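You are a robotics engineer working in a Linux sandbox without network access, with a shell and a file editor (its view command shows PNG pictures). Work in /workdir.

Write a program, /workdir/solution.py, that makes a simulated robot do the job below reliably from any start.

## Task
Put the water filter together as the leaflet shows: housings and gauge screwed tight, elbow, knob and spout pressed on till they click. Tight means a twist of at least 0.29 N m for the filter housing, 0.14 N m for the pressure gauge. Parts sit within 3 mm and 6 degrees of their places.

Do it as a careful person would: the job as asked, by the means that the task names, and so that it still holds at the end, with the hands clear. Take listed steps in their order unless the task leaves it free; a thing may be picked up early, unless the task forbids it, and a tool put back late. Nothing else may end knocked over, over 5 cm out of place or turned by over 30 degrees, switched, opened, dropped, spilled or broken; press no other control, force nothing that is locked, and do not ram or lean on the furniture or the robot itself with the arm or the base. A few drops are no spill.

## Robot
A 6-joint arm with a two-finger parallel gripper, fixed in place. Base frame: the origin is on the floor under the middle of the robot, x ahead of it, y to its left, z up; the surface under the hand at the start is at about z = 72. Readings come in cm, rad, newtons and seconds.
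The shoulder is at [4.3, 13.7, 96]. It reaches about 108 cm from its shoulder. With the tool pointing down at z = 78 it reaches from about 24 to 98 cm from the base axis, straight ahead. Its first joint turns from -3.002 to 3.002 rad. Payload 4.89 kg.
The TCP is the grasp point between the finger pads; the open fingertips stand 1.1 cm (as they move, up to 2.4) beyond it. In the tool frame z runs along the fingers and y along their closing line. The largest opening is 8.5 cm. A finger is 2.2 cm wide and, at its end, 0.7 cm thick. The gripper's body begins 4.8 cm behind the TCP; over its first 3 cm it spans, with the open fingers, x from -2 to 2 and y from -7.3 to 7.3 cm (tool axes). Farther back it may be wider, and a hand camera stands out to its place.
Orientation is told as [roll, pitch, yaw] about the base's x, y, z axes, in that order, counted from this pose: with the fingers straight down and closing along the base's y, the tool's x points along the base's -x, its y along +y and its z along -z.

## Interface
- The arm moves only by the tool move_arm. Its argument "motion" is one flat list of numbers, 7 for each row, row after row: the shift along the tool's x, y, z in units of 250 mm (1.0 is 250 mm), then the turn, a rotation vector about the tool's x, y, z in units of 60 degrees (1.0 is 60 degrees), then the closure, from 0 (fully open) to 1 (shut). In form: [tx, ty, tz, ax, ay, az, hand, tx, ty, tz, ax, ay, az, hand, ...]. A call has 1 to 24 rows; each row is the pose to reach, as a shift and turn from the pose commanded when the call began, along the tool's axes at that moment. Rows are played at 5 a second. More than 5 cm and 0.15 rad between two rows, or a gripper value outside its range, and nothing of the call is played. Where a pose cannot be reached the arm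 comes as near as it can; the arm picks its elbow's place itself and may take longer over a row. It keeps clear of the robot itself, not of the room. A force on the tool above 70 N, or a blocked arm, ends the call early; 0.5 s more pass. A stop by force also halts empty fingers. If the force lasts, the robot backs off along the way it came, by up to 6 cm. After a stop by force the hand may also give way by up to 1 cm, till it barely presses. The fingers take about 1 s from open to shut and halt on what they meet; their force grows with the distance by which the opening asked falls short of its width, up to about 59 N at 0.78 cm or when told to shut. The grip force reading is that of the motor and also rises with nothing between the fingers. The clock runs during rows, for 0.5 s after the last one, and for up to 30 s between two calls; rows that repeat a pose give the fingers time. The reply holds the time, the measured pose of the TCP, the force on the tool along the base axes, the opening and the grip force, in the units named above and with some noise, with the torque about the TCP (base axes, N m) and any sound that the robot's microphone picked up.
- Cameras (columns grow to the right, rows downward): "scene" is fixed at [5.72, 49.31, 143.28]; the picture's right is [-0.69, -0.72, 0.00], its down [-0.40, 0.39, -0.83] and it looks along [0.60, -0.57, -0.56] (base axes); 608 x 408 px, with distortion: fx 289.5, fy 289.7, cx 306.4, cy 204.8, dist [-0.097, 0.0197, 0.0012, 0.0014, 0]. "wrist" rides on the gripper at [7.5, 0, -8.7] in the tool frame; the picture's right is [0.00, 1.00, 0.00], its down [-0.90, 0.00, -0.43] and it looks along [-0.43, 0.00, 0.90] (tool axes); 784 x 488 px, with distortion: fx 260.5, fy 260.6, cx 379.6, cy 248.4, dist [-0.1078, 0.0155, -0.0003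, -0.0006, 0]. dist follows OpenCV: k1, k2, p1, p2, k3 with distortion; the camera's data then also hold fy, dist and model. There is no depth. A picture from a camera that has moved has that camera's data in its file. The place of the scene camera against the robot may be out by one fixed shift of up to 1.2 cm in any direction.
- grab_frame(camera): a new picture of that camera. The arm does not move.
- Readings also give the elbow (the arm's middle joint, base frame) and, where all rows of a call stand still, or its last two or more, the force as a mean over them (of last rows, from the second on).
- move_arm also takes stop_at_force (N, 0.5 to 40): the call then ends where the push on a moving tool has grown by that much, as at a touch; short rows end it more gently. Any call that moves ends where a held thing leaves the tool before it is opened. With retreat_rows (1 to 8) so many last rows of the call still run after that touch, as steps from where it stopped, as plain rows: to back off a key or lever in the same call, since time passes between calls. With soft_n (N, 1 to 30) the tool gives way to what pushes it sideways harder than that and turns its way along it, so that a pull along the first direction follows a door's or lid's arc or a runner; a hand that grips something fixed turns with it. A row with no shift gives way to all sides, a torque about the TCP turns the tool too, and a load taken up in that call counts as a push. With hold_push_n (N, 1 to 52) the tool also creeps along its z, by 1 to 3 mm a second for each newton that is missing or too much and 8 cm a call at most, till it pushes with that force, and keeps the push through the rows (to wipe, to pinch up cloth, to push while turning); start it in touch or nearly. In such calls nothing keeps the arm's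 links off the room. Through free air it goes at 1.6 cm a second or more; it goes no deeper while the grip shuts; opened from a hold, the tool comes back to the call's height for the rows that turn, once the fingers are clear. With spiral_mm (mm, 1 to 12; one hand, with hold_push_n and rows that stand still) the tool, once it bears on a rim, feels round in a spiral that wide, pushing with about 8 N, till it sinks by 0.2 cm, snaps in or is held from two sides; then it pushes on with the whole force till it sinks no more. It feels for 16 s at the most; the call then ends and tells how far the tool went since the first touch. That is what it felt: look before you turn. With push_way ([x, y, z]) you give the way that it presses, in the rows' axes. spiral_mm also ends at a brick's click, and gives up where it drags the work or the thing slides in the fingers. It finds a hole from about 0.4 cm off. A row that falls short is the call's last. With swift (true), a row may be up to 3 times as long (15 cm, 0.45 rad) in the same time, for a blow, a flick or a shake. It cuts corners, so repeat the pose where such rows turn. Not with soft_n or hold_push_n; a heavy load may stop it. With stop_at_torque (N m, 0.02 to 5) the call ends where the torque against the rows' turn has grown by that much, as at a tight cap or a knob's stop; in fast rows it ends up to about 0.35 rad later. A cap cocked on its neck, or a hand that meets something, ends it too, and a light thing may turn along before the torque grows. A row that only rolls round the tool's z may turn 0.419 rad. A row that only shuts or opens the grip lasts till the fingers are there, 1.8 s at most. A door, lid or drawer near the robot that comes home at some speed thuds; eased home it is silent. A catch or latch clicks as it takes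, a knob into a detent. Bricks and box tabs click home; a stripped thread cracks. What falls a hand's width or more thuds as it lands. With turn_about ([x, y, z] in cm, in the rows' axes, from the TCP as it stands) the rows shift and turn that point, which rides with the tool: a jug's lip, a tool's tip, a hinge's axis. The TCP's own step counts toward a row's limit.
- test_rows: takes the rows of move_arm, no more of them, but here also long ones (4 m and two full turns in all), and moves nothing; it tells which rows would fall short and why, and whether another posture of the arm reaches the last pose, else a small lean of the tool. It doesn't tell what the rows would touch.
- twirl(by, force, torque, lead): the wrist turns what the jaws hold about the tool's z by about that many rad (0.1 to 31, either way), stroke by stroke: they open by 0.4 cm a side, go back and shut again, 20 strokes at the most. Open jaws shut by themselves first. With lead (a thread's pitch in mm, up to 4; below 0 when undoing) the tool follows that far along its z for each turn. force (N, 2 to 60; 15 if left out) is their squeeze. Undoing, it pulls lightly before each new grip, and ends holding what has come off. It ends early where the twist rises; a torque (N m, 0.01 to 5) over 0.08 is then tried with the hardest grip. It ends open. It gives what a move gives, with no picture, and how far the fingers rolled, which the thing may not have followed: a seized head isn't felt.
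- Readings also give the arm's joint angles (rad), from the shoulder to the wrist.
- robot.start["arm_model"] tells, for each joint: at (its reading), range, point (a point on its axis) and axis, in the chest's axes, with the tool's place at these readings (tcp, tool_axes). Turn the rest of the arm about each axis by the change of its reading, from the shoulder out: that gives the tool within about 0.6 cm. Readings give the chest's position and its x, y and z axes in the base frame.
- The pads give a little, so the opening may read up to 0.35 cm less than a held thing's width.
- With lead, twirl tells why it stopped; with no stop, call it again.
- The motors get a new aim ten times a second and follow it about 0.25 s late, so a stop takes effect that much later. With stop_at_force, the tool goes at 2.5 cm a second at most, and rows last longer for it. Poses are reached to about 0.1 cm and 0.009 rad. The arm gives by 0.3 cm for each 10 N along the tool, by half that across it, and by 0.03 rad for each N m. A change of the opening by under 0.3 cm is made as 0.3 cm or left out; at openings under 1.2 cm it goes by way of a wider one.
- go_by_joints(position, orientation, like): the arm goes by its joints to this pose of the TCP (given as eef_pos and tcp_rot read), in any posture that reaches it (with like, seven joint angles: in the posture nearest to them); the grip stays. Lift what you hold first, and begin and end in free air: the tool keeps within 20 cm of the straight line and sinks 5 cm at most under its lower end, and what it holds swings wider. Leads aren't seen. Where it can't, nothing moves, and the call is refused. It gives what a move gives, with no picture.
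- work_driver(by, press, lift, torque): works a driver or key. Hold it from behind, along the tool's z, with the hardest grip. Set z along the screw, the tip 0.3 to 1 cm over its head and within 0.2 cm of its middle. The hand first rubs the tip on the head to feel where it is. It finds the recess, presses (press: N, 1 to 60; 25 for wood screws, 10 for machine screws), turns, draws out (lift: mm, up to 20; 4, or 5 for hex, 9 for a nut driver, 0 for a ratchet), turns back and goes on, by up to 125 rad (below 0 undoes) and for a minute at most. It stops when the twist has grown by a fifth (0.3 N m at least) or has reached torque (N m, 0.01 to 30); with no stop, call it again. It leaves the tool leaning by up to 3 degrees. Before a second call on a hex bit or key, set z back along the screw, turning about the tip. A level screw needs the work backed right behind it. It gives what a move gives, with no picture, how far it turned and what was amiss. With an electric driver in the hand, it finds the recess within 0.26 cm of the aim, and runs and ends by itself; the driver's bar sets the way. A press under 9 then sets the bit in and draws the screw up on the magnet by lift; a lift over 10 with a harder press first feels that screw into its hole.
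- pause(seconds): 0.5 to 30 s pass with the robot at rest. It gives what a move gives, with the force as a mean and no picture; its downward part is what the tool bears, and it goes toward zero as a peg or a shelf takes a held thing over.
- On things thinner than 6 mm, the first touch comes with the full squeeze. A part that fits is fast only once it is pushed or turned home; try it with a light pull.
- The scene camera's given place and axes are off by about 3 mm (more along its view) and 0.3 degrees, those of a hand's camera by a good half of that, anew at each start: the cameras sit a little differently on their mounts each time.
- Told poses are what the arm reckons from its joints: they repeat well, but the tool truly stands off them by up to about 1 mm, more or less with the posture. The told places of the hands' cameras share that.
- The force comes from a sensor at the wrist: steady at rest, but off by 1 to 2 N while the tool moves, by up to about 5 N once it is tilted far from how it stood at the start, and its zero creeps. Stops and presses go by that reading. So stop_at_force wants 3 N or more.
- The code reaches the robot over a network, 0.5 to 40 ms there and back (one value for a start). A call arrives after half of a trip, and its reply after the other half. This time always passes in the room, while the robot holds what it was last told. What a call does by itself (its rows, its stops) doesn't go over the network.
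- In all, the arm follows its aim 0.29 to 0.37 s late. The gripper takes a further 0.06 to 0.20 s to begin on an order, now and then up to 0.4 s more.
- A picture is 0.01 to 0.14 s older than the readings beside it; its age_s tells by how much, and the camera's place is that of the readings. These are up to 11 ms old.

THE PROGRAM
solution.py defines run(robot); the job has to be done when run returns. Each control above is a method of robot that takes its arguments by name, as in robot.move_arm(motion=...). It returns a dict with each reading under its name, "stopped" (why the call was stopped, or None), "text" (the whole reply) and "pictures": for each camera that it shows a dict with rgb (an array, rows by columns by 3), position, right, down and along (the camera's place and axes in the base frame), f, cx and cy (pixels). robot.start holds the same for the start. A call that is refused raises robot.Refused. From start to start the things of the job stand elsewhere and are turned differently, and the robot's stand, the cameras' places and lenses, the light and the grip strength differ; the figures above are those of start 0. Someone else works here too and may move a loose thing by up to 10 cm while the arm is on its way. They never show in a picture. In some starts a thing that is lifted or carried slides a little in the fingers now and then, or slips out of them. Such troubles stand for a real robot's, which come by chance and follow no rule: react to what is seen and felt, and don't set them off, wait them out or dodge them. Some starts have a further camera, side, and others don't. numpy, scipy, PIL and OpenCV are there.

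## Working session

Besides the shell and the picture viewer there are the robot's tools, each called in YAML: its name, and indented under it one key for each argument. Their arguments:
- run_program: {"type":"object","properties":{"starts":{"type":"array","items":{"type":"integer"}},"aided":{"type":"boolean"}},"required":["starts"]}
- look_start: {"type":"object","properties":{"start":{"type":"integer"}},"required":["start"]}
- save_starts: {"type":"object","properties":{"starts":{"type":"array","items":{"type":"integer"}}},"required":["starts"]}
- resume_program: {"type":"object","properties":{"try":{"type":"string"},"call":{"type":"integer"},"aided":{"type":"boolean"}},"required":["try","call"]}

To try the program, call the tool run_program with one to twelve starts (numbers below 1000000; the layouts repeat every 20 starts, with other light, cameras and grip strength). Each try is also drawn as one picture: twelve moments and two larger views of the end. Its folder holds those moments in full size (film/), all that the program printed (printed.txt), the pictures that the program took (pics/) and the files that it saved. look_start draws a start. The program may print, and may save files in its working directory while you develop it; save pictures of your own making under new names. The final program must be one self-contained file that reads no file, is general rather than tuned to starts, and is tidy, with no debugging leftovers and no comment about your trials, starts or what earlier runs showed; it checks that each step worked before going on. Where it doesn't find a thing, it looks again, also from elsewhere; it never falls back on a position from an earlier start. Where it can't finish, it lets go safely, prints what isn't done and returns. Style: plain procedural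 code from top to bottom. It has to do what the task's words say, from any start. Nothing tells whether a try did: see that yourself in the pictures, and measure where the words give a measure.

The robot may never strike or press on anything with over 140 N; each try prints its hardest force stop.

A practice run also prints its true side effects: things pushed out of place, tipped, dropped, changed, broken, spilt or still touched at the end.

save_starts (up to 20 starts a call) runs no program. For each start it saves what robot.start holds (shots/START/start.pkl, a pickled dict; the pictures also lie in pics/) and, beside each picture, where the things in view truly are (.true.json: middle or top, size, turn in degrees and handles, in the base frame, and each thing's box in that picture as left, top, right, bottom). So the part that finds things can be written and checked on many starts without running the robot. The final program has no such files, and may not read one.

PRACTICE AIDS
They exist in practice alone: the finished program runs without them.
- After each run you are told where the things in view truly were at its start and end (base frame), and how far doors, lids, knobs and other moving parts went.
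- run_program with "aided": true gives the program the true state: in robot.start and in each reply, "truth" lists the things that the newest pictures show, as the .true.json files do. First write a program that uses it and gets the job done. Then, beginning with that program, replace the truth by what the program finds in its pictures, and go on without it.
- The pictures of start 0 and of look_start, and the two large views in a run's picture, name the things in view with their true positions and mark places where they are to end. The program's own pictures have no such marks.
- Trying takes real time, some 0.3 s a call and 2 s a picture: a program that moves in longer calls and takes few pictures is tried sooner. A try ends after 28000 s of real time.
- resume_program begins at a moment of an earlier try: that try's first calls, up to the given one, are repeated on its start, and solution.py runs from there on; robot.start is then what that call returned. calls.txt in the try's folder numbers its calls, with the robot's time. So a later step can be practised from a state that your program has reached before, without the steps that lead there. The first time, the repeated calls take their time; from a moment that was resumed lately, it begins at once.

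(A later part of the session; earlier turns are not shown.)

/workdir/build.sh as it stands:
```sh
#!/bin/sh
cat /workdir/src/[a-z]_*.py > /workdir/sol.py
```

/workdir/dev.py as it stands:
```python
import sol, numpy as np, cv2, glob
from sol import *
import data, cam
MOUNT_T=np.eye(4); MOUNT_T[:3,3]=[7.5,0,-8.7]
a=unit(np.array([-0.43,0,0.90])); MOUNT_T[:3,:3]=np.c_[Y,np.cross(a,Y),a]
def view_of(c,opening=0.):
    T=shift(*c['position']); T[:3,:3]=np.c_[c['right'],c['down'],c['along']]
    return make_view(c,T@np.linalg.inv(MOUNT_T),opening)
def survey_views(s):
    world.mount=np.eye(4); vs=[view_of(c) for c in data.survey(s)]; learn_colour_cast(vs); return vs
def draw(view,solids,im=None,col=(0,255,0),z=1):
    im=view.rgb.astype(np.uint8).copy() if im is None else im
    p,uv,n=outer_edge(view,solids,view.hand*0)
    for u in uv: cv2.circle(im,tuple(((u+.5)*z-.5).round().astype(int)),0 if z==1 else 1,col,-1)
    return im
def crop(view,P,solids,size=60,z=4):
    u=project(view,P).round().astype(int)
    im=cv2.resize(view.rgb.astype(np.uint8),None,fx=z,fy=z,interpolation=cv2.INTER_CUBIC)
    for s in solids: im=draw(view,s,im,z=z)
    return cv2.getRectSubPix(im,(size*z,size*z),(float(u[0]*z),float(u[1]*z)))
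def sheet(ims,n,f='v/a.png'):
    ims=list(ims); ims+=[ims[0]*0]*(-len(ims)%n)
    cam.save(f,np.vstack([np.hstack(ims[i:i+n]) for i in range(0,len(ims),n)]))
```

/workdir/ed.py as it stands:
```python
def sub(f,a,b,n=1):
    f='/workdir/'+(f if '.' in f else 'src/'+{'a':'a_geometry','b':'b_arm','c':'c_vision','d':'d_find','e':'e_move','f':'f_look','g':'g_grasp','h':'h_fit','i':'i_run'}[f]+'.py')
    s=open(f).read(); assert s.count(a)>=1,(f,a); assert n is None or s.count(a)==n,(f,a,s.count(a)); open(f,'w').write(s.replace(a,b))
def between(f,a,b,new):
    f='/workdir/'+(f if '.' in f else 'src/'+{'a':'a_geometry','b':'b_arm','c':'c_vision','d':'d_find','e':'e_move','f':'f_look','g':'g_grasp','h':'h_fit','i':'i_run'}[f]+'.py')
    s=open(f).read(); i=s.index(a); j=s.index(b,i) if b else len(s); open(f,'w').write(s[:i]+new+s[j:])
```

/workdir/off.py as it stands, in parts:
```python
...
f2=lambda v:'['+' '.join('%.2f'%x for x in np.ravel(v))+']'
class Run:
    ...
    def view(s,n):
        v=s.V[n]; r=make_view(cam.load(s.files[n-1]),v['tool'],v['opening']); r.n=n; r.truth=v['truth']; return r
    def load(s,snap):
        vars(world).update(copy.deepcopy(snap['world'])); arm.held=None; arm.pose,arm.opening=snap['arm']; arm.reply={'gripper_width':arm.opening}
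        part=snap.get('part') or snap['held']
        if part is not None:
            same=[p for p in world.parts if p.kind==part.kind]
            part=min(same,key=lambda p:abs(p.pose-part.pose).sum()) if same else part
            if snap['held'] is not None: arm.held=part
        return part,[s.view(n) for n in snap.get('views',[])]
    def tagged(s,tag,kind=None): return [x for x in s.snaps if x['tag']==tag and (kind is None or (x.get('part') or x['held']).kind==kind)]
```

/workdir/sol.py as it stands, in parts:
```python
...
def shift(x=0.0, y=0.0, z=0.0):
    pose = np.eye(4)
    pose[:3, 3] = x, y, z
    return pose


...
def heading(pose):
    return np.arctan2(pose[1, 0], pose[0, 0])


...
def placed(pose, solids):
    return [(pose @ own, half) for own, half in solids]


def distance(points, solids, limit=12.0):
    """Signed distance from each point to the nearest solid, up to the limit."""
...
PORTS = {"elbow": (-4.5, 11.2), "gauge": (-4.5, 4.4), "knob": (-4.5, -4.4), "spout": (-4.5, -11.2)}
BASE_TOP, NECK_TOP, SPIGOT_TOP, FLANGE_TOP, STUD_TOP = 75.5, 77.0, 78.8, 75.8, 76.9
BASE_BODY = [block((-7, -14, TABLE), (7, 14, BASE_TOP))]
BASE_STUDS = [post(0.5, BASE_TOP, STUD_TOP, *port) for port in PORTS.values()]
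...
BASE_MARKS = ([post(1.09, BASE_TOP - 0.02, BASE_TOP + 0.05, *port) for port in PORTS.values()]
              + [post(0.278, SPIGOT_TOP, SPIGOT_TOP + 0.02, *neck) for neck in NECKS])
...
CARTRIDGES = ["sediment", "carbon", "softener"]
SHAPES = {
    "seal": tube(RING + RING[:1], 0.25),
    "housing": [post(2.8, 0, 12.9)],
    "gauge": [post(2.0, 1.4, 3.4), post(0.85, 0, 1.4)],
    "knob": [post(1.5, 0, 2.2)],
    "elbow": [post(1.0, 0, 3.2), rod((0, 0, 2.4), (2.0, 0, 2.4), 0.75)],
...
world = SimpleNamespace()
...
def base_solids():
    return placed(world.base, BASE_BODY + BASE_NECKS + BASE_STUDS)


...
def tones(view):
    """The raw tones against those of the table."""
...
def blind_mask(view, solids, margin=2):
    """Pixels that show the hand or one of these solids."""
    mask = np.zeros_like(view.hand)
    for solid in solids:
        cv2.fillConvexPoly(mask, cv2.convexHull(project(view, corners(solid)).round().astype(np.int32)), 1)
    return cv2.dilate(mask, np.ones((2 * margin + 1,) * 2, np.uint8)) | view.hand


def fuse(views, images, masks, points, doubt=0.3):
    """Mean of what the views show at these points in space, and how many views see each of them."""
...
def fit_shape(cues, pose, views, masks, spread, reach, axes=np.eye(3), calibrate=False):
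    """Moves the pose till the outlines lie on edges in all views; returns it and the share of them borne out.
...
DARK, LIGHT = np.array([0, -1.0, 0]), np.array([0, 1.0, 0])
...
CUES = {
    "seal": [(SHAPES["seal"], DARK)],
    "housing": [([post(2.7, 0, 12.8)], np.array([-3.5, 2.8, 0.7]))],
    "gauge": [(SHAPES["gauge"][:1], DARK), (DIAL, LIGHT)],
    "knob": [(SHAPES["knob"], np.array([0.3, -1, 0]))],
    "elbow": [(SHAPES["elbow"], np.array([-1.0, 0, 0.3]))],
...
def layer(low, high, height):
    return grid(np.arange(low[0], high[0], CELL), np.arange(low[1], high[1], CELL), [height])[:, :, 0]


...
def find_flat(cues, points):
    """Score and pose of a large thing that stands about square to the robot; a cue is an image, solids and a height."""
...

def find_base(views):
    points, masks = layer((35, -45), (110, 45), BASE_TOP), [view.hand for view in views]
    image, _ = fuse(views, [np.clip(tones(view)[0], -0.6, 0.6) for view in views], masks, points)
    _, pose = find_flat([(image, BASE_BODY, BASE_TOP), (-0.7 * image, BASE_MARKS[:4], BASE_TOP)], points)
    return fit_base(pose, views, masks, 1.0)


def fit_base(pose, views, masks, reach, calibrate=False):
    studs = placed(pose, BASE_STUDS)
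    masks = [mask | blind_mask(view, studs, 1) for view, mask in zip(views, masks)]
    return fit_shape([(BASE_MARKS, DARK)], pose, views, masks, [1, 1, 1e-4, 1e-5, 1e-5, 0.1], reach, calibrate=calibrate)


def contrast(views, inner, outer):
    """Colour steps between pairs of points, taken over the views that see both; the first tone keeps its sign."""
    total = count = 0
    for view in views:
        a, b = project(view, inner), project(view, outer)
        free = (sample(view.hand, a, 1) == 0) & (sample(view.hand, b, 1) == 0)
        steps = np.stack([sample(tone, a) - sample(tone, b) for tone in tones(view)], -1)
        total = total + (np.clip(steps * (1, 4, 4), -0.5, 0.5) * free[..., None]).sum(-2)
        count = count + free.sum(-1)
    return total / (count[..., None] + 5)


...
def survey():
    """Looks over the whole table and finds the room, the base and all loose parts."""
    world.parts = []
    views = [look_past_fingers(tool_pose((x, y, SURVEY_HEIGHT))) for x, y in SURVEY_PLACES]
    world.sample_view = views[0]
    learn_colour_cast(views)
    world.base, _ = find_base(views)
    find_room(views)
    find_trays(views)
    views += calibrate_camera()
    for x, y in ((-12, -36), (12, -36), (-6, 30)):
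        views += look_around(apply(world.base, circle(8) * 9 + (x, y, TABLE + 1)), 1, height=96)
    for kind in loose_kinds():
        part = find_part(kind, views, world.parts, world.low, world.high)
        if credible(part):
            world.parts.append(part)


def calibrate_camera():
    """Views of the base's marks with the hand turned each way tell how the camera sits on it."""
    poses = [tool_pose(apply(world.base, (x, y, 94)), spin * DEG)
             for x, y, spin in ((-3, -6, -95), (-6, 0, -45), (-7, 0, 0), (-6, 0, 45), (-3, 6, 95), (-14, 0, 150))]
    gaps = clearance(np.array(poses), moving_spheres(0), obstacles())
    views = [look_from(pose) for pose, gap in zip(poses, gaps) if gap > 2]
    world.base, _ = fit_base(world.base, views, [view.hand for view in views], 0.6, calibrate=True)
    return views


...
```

```bash
cd /workdir && for s in 0 1; do grep -v '#   e' runs/028_start$s/log.txt | grep -B14 'TURNED 14' | cut -c1-140; done; grep -v '#   e' runs/028_start0/log.txt | grep -B9 'TURNED 10' | head -10| cut -c1-140; cat runs/02[89]*/log.txt | grep '^    #[0-9]' | awk '{print $NF}' | grep -v '^[0-9.]*$' | sort | uniq -c | sort -rn | head
```

```text
    #655 1  [76.88 18.98 79.60] r [0.11 -20.28 47.21] F [3.20 -1.90 -0.90] M [0.03 0.07 0.04] w 4.0 17.4  
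    #656 13 {'stop_at_torque': 0.3} [76.90 19.62 79.58] r [0.23 -20.23 -48.87] F [3.50 -2.10 1.20] M [0.04 0.15 0.01] w 4.0 17.4  
    #657 1  [76.81 19.70 79.58] r [0.23 -20.23 -48.87] F [1.10 0.40 0.70] M [-0.02 0.16 -0.05] w 4.77 0.0  
    #658 13  [76.84 19.04 79.50] r [-0.11 -19.88 47.27] F [0.70 -0.10 -0.90] M [0.07 0.07 0.03] w 4.77 0.1  
    #659 1  [76.87 19.00 79.52] r [-0.23 -19.88 47.27] F [3.10 -2.70 -0.40] M [0.14 0.09 0.07] w 3.96 16.8  
    #660 8 {'stop_at_torque': 0.3} [76.74 19.38 79.53] r [-0.23 -20.00 -8.59] F [3.70 -2.10 0.40] M [0.09 0.20 0.06] w 3.96 16.8  
    #661 5 {'stop_at_torque': 0.12} [76.82 19.56 79.49] r [-0.17 -19.88 -36.61] F [1.30 -0.30 0.80] M [-0.03 0.16 -0.25] w 3.92 17.0 stopped
    #662 1  [76.82 19.56 79.49] r [-0.17 -19.88 -36.61] F [0.90 -0.10 1.00] M [0.04 0.15 0.01] w 4.74 0.0  
    #663 3  [76.82 19.56 79.48] r [-0.17 -19.88 -36.61] F [1.00 -0.20 0.40] M [0.04 0.14 0.00] w 4.74 0.1  
    #664 1  [76.82 19.56 79.50] r [-0.17 -19.88 -36.67] F [0.60 -0.10 0.70] M [0.03 0.11 0.00] w 3.92 45.9  
    #665 2  [76.83 19.58 79.50] r [-0.23 -19.88 -38.79] F [1.00 0.30 0.90] M [0.04 0.19 0.22] w 3.92 46.2  
    #666 2  [76.84 19.59 79.50] r [-0.23 -19.88 -41.60] F [0.00 -0.30 0.30] M [0.06 0.14 0.27] w 3.92 46.0  
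    #667 1  [76.87 19.59 79.53] r [-0.17 -19.88 -42.63] F [1.10 -0.10 0.70] M [0.07 0.18 -0.02] w 4.77 0.1  
    #668 2  [75.62 20.81 84.27] r [-0.11 -20.00 -42.57] F [1.10 -0.30 0.80] M [0.08 0.19 -0.01] w 4.81 0.0  
TURNED 1434
    #631 1  [81.45 15.69 79.69] r [0.00 -19.88 49.62] F [4.60 -3.50 -1.10] M [0.04 0.11 0.01] w 4.0 17.3  
    #632 13 {'stop_at_torque': 0.3} [81.44 16.50 79.65] r [0.00 -20.00 -46.41] F [4.10 0.30 -1.00] M [0.17 -0.34 0.10] w 4.0 18.3  
    #633 1  [81.43 16.50 79.64] r [0.00 -20.00 -46.58] F [-0.80 -0.80 -1.10] M [0.05 -0.16 0.06] w 4.68 0.0  
    #634 13  [81.32 15.87 79.59] r [0.40 -19.77 49.62] F [0.40 -0.40 -1.10] M [0.09 0.03 0.02] w 4.68 0.1  
    #635 1  [81.47 15.70 79.64] r [0.17 -19.82 49.50] F [2.70 -2.40 -0.40] M [0.06 0.03 0.01] w 3.96 15.8  
    #636 8 {'stop_at_torque': 0.3} [81.28 16.16 79.61] r [0.29 -20.00 -6.30] F [4.80 -0.50 -0.50] M [0.09 0.02 0.06] w 3.96 16.5  
    #637 5 {'stop_at_torque': 0.12} [81.35 16.41 79.59] r [0.17 -19.94 -34.32] F [0.40 -0.40 -0.40] M [0.04 -0.15 -0.15] w 3.96 15.4 stopped
    #638 1  [81.35 16.41 79.59] r [0.17 -19.94 -33.80] F [-0.50 -0.60 -0.60] M [0.06 -0.09 0.04] w 4.75 0.0  
    #639 3  [81.35 16.41 79.59] r [0.17 -19.94 -33.80] F [-0.30 -0.80 -0.50] M [0.09 -0.07 0.04] w 4.75 0.1  
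    #640 1  [81.35 16.42 79.60] r [0.17 -19.94 -33.80] F [-0.50 -0.50 0.00] M [0.10 -0.08 0.05] w 3.96 42.8  
    #641 2  [81.36 16.43 79.60] r [0.17 -19.88 -36.33] F [-3.60 2.60 1.20] M [-0.01 -0.12 0.25] w 3.96 43.0  
    #642 2  [81.38 16.45 79.60] r [0.29 -19.88 -39.30] F [0.60 3.20 -0.60] M [0.05 -0.14 0.31] w 3.96 42.8  
    #643 1  [81.38 16.46 79.60] r [0.29 -19.88 -39.30] F [-0.90 -0.30 -0.50] M [0.02 -0.15 0.05] w 4.72 0.1  
    #644 2  [80.06 17.39 84.25] r [0.29 -19.88 -39.88] F [-1.10 -0.20 -1.40] M [-0.02 -0.20 0.02] w 4.72 0.0  
TURNED 1434
    #310 2  [84.47 23.64 88.58] r [0.11 0.06 -37.87] F [-1.40 -0.70 3.20] M [0.16 -0.17 0.07] w 5.51 57.1  
    #311 2  [84.47 23.64 88.58] r [0.11 0.11 -38.79] F [0.20 -0.50 4.60] M [-0.26 0.51 0.07] w 5.51 56.5  
    #312 2  [84.47 23.64 88.57] r [0.11 0.11 -39.71] F [-0.30 -0.40 4.30] M [0.09 0.23 0.20] w 5.51 56.8  
    #313 2  [84.47 23.64 88.57] r [0.11 0.00 -40.51] F [-0.30 0.00 3.60] M [0.07 -0.02 0.26] w 5.51 57.3  
    #314 2  [84.47 23.64 88.57] r [0.11 0.00 -41.48] F [1.40 0.60 3.80] M [-0.45 0.49 0.35] w 5.51 57.0  
    #315 2  [84.47 23.64 88.57] r [0.00 0.11 -42.17] F [-1.00 -0.60 4.40] M [0.14 -0.11 0.48] w 5.51 57.2  
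    #316 2  [84.47 23.64 88.57] r [0.00 0.00 -42.80] F [0.80 0.20 2.90] M [-0.16 0.05 0.69] w 5.51 56.8  
    #317 1  [84.49 23.65 88.46] r [0.00 0.11 -43.89] F [0.30 -0.50 0.30] M [0.06 0.08 0.03] w 6.33 0.1  
    #318 2  [84.42 23.62 93.44] r [0.00 0.11 -43.89] F [0.50 -0.30 0.00] M [0.06 0.10 0.02] w 6.33 0.0  
TURNED 1084
    147 a
     49 much
     28 t
      9 snap
      8 c
```

```bash
cd /workdir && python - <<'EOF'
from ed import *
between('d','def find_base(views):','def contrast(','''def find_base(views):
    points, masks = layer((35, -45), (110, 45), BASE_TOP), [view.hand for view in views]
    image, _ = fuse(views, [np.clip(tones(view)[0], -0.6, 0.6) for view in views], masks, points)
    _, pose = find_flat([(image, BASE_BODY, BASE_TOP), (-0.7 * image, BASE_MARKS[:4], BASE_TOP)], points)
    return fit_base(pose, views, 1.0)[0]


def fit_base(pose, views, reach, hidden=(), calibrate=False):
    """Fits the base by its marks that are still bare and by the parts that cover the others."""
    covered = [step.kind for step in world.done]
    cues = [([mark for mark, kind in zip(BASE_MARKS, [*PORTS, *CARTRIDGES]) if kind not in covered], DARK)]
    cues += [(placed(step.home, solids), mix) for step in world.done if step.kind in PORTS
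             for solids, mix in CUES[step.kind]]
    studs = placed(pose, [stud for stud, kind in zip(BASE_STUDS, PORTS) if kind not in covered])
    masks = [blind_mask(view, [*studs, *hidden], 1) for view in views]
    return fit_shape(cues, pose, views, masks, [1, 1, 1e-4, 1e-5, 1e-5, 0.1], reach, calibrate=calibrate)


''')
sub('f','world.base, _ = find_base(views)','world.base = find_base(views)')
sub('f','fit_base(world.base, views, [view.hand for view in views], 0.6, calibrate=True)','fit_base(world.base, views, 0.6, calibrate=not world.done)')
EOF
./build.sh; cat > t15.py <<'EOF'
from off import *
for pre in ['028_start0','028_start1','028_start3']:
    R=Run(pre); print(pre)
    for s in R.tagged('grip'):
        part,(v,)=R.load(s)
        c=v.tool[:3,3]
        if distance(c[None]*(1,1,0)+(0,0,74),base_solids()[:1])[0]>1: continue
        held=placed(v.tool@part.grip,SHAPES[part.kind])
        p,sup=fit_base(world.base,[v],0.5,held)
        out=[]
        for d in [(1.5,0),(0,2.),(3,3),(0,6.8),(0,-4.4)]:
            out.append(fit_base(shift(*d)@world.base,[v],0.5,held)[1])
        t=[t for t in v.truth if t['name']=='filter base'][0]
        print(len(world.done),part.kind,v.n,'sup %.2f'%sup,'d',f2(p[:2,3]-world.base[:2,3]),'%.2f'%np.degrees(heading(p)-heading(world.base)),'true-known',f2(np.array(t['centre'][:2])-world.base[:2,3]),'%.1f'%(t['yaw']+90-np.degrees(heading(world.base))),'wrong',f2(out))
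EOF
python t15.py
```

```text
028_start0
0 seal 22 sup 0.88 d [0.06 -0.03] -0.00 true-known [-0.03 0.04] -0.3 wrong [0.15 0.07 0.07 0.31 0.04]
1 seal 28 sup 0.55 d [-0.05 -0.00] -0.31 true-known [-0.03 0.04] -0.3 wrong [0.13 0.19 0.00 0.00 0.20]
2 seal 34 sup 0.56 d [-0.14 0.10] -0.30 true-known [-0.03 0.04] -0.3 wrong [0.28 0.25 0.14 0.35 0.22]
3 sediment 40 sup 0.61 d [-0.08 0.00] -0.38 true-known [-0.03 0.04] -0.3 wrong [0.11 0.12 0.14 0.33 0.16]
4 carbon 46 sup 0.54 d [-0.05 0.06] -0.29 true-known [-0.03 0.04] -0.3 wrong [0.24 0.25 0.13 0.29 0.16]
5 softener 52 sup 0.33 d [-0.43 0.33] 1.63 true-known [-0.03 0.04] -0.3 wrong [0.16 0.18 0.26 0.27 0.25]
6 housing 58 sup 0.79 d [-0.13 0.07] -0.34 true-known [-0.03 0.04] -0.3 wrong [0.26 0.11 0.15 0.41 0.12]
7 housing 70 sup 0.73 d [-0.01 0.17] -0.24 true-known [-0.03 0.04] -0.3 wrong [0.28 0.36 0.22 0.44 0.14]
8 housing 88 sup 0.80 d [0.04 0.07] 0.03 true-known [-0.03 0.04] -0.3 wrong [0.35 0.22 0.03 0.40 0.09]
9 gauge 100 sup 0.76 d [0.02 0.00] -0.01 true-known [-0.13 0.04] -0.3 wrong [0.11 0.00 0.05 0.36 0.00]
10 knob 106 sup 0.11 d [0.06 0.12] -1.05 true-known [-0.13 0.04] -0.3 wrong [0.14 0.15 0.08 0.05 0.10]
10 knob 128 sup 0.10 d [-0.96 0.41] 2.95 true-known [-0.06 0.05] -0.1 wrong [0.15 0.38 0.09 0.15 0.21]
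10 knob 150 sup 0.25 d [-0.14 -0.45] -1.47 true-known [-0.06 0.04] -0.2 wrong [0.20 0.22 0.18 0.16 0.21]
10 knob 172 sup 0.58 d [0.08 0.02] 0.51 true-known [-0.05 0.06] 0.1 wrong [0.21 0.16 0.01 0.00 0.22]
10 knob 194 sup 0.59 d [0.06 -0.01] 0.38 true-known [-0.05 0.05] 0.1 wrong [0.22 0.01 0.00 0.00 0.20]
028_start1
0 seal 22 sup 0.87 d [0.00 0.03] -0.00 true-known [-0.06 -0.01] 0.2 wrong [0.10 0.16 0.08 0.30 0.07]
1 seal 28 sup 0.42 d [0.03 -0.01] -0.28 true-known [-0.06 -0.01] 0.2 wrong [0.43 0.12 0.11 0.25 0.15]
2 seal 34 sup 0.27 d [0.08 -0.04] -0.35 true-known [-0.06 -0.01] 0.2 wrong [0.19 0.09 0.17 0.25 0.14]
3 sediment 40 sup 0.37 d [0.02 -0.01] -0.47 true-known [-0.06 -0.01] 0.2 wrong [0.22 0.17 0.18 0.22 0.16]
4 carbon 52 sup 0.34 d [0.14 -0.08] -0.68 true-known [-0.06 -0.01] 0.2 wrong [0.41 0.14 0.04 0.25 0.11]
5 softener 58 sup 0.42 d [0.06 -0.03] -0.34 true-known [-0.06 -0.01] 0.2 wrong [0.15 0.09 0.20 0.29 0.11]
6 housing 64 sup 0.52 d [0.03 0.02] -0.50 true-known [-0.06 -0.01] 0.2 wrong [0.26 0.23 0.18 0.26 0.18]
7 housing 76 sup 0.70 d [0.05 -0.02] -0.08 true-known [-0.06 -0.01] 0.2 wrong [0.11 0.18 0.05 0.35 0.00]
8 housing 88 sup 0.00 d [0.00 0.00] 0.00 true-known [-0.06 -0.01] -0.8 wrong [0.00 0.00 0.00 0.00 0.00]
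9 gauge 94 sup 0.37 d [0.37 -0.12] -1.28 true-known [-0.06 -0.01] -0.8 wrong [0.16 0.07 0.14 0.27 0.18]
10 knob 100 sup 0.20 d [-0.27 0.12] 1.58 true-known [-0.06 -0.01] -0.8 wrong [0.13 0.11 0.15 0.13 0.09]
10 knob 122 sup 0.15 d [-0.05 -0.27] -2.66 true-known [-0.11 0.02] -0.5 wrong [0.15 0.16 0.18 0.10 0.21]
11 elbow 134 sup 0.26 d [0.01 0.08] 0.09 true-known [-0.11 0.02] -0.5 wrong [0.09 0.13 0.05 0.21 0.11]
12 spout 140 sup 0.46 d [-0.00 0.05] -0.08 true-known [-0.11 0.02] -0.5 wrong [0.11 0.13 0.20 0.21 0.13]
12 spout 162 sup 0.46 d [-0.03 0.05] 0.01 true-known [-0.12 0.01] -0.4 wrong [0.11 0.15 0.15 0.24 0.12]
12 spout 184 sup 0.21 d [-0.30 0.22] 2.16 true-known [-0.12 0.01] -0.4 wrong [0.00 0.09 0.23 0.15 0.05]
028_start3
0 seal 22 sup 0.87 d [0.01 -0.02] -0.01 true-known [-0.16 -0.05] -0.1 wrong [0.11 0.08 0.09 0.30 0.07]
1 seal 28 sup 0.86 d [0.01 -0.00] -0.01 true-known [-0.16 -0.05] -0.1 wrong [0.13 0.12 0.12 0.37 0.14]
1 seal 49 sup 0.84 d [0.02 -0.03] 0.00 true-known [-0.16 -0.06] -0.1 wrong [0.11 0.06 0.12 0.36 0.08]
```

```bash
cd /workdir && grep -o 'filter base middle \[[^]]*\], turned [-0-9.]*' all_truth.txt | head -40 | awk '{printf "%s %s %s; ", $4,$5,$8}'; echo; head -c 600 all_truth.txt; cat dry.py rd.sh
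```

```text
== 0 [52.58, 19.32, 106.91] [0.0, 0.0, 0.0] [-0.01, -0.01, 96.0] []
  carbon cartridge    [72.8, -20.7, 77.8] [3.9, 3.9, 10.5] -150.0 0 72.6 
  filter base         [81.6, 14.9, 75.4] [28.0, 14.0, 6.8] -91.0 0 72.0 
  filter housing      [56.4, 21.3, 74.8] [5.6, 5.6, 12.9] -161.0 90 72.0 
  filter housing      [76.4, 42.9, 79.0] [5.6, 5.6, 12.9] -87.0 0 72.6 
  filter housing      [77.6, 50.5, 75.4] [5.6, 5.6, 12.9] -108.0 90 72.6 
  housing seal        [68.0, 49.6, 73.6] [5.8, 5.8, 0.5] -87.0 0 73.4 
  housing seal        [68.4, 42.5, 73.6] [5.8, 5.8, 0.5] -87.0 0 73.4 
  housing seal        ["""kinematic dry run of the planner on the 20 layouts"""
from dev import *
import time,sys,pickle,traceback
f2=lambda v:'['+' '.join('%.0f'%x for x in np.ravel(v))+']'
NAME={'seal':'housing seal','housing':'filter housing','gauge':'gauge','knob':'knob','elbow':'elbow','spout':'spout','sediment':'sediment','carbon':'carbon','softener':'softener'}
OUT=[]; ROWS=[0]
def play(poses,**k):
    if len(poses): arm.pose=arm.measured=poses[-1]
    ROWS[0]+=len(poses)+2.5
    arm.reply={'gripper_width':arm.held.hold.width if arm.held else arm.opening,'contact_force':[0,0,0]}; return True
def inspect(part):
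    vp=viewpoints(spread_points(part),3,part)
    if len(vp)<3: OUT.append('**%d views'%len(vp))
    for p in vp: travel(p); set_opening(0)
    return []
tl=lambda P:'%.0f/%.0f'%(np.degrees(np.arccos(np.clip(-P[2,2],-1,1))),np.degrees(lean_and_spin(P)[1]))
def pick(part,grasp,views):
    set_opening(grasp.hold.opening); travel(grasp.pose@shift(z=-APPROACH)); move(grasp.pose)
    part.grip,part.hold=np.linalg.inv(grasp.pose)@part.pose,grasp.hold; arm.held=part; set_opening(grasp.hold.grip); move(shift(z=LIFT)@arm.pose)
    if VERB or part.kind in KEYED: OUT.append('h%d %s'%([h is grasp.hold for h in HANDLES[part.kind]].index(True),tl(grasp.pose)))
def set_down(goal):
    travel(holding_at(shift(z=LIFT)@goal)); move(holding_at(goal)); OUT.append('(down %s%s)'%('U' if goal[2,2]>.9 else 'L',f2(goal[:2,3]))); let_go()
def slide_on(step,rest):
    move(at_height(rest))
    if step.kind in KEYED: OUT.append('on '+tl(arm.pose))
def fin(step):
    if step.kind in THREADS:
        lo,hi=free_sweep(step)
        if hi-lo<70*DEG: OUT.append('**sweep %.0f'%np.degrees(hi-lo))
    slide_on(step,LANDING[step.kind]); let_go()
for n,f in dict(play=play,inspect=inspect,pick=pick,set_down=set_down,slide_on=slide_on,fit_seal=fin,fit_cartridge=fin,screw_home=fin,press_home=fin,look=lambda:None,check_grip=lambda v:None,check_base=lambda *v:None).items(): setattr(sol,n,f)
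VERB=0
_dc=sol.drag_clear
def dc(p): r=_dc(p); OUT.append('(drag %s)'%r); return r
sol.drag_clear=dc
def setup(s):
    vs=survey_views(s); T=data.truth(s); vars(world).update(pickle.load(open(f'v/w{s}.pk','rb'))); world.sample_view=vs[0]
    world.parts=pickle.load(open(f'v/p{s}.pk','rb')); world.done=[]
    for p in world.parts:
        tt=min([t for t in T if NAME[p.kind] in t['name']],key=lambda t:np.linalg.norm(t['c']-centre(p)))
        if np.linalg.norm(centre(p)-tt['c'])>1.5 or (p.kind in CARTRIDGES and p.pose[2,2]<.9):
            print('  fixed',s,p.kind,centre(p).round(),tt['c']); p.pose=shift(*tt['c'])@(LYING if tt['tilt']>45 else UPRIGHT)@shift(*-middle(p.kind))
    vars(arm).update(held=None,opening=0,pose=tool_pose((58,10,106)),camera_seat=MOUNT_T); play([arm.pose])
def scatter(s,kind,rng):
    part=[p for p in world.parts if p.kind==kind][0]
    for _ in range(500):
        xy=rng.uniform((50,world.low[1]+4),(min(world.high[0]-5,97),20))
        if np.hypot(*xy)>106: continue
        rest={'elbow':[LYING,LYING.T][rng.integers(2)],'spout':[LYING,LYING.T][rng.integers(2)],'housing':LYING}.get(kind,UPRIGHT)
        if kind in CARTRIDGES+['gauge','knob'] and rng.random()<.3: rest=LYING
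        pose=shift(*xy,float(floor_under(np.r_[xy,0.])))@resting(kind,rest,rng.uniform(0,7))
        pts=outline_points(placed(pose,SHAPES[kind]))
        if distance(pts+.05*Z,obstacles(but=part)+floors()[1:]).min()>0 and distance(centre(SimpleNamespace(kind=kind,pose=pose))[None],world.leaflet+base_solids()).min()>3 and not(abs(xy[1]-world.leaflet[1][0][1,3])<21 and xy[0]>world.base[0,3]): part.pose=pose; return part
if __name__=='__main__' and sys.argv[1]=='r':
  for s in map(int,sys.argv[3:]):
    setup(s); saved=pickle.dumps(world.parts); rng=np.random.default_rng(s)
    for kind in sys.argv[2].split(','):
        n=[st.kind for st in STEPS].index(kind); world.done=STEPS[:n]; world.parts=[p for p in pickle.loads(saved) if p.kind in [st.kind for st in STEPS[n:]]]
        if kind=='housing': world.parts=[p for p in world.parts if p.kind!='housing' or p is [q for q in world.parts if q.kind=='housing'][0]]
        part=scatter(s,kind,rng); c=centre(part); ax=part.pose[:3,2].round(1); OUT.clear(); arm.held=None; play([tool_pose((58,10,106))]); pickle.dump(vars(world),open(f'v/r_{s}_{kind}_{len(OUT)}.pk','wb')) if 0 else 0
        try: sol.do_step(STEPS[n],0); r='ok%d'%sum('down' in o for o in OUT)
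        except Setback as e: r='**%s %s wall %.0f %.0f axis %s %s'%(e,f2(c),c[1]-world.low[1],world.high[0]-c[0],ax,' '.join(OUT)[:150])
        print(s,kind[:4],r,end=' | ' if '**' not in r else '\n',flush=True)
elif __name__=='__main__':
  for s in map(int,sys.argv[1:]):
    setup(s); t=time.time(); OUT.clear(); ROWS[0]=0
    for step in STEPS:
        OUT.append('|'+step.kind[:4])
        try: sol.do_step(step,0)
        except Setback as e:
            part=arm.held or sorted([p for p in world.parts if p.kind==step.kind],key=lambda part: -round(part.pose[2, 2]))[0]
            OUT.append('**'+str(e)+f2(centre(part))+' wall %.0f %.0f'%(world.low[1],world.high[0])); arm.held=None; world.parts=[p for p in world.parts if p is not part]; world.done.append(step); play([tool_pose((58,10,106))])
    txt=' '.join(OUT)
    import re
    print(s,'%.0fs %.0fsim'%(time.time()-t,ROWS[0]/5),re.sub(r'\|\w+ (?=\|)','',txt),flush=True)
export OMP_NUM_THREADS=1; (python3 dry.py $(seq 0 9) > v/o1 2>&1 & python3 dry.py $(seq 10 19) > v/o2 2>&1; wait); cat v/o1 v/o2
```

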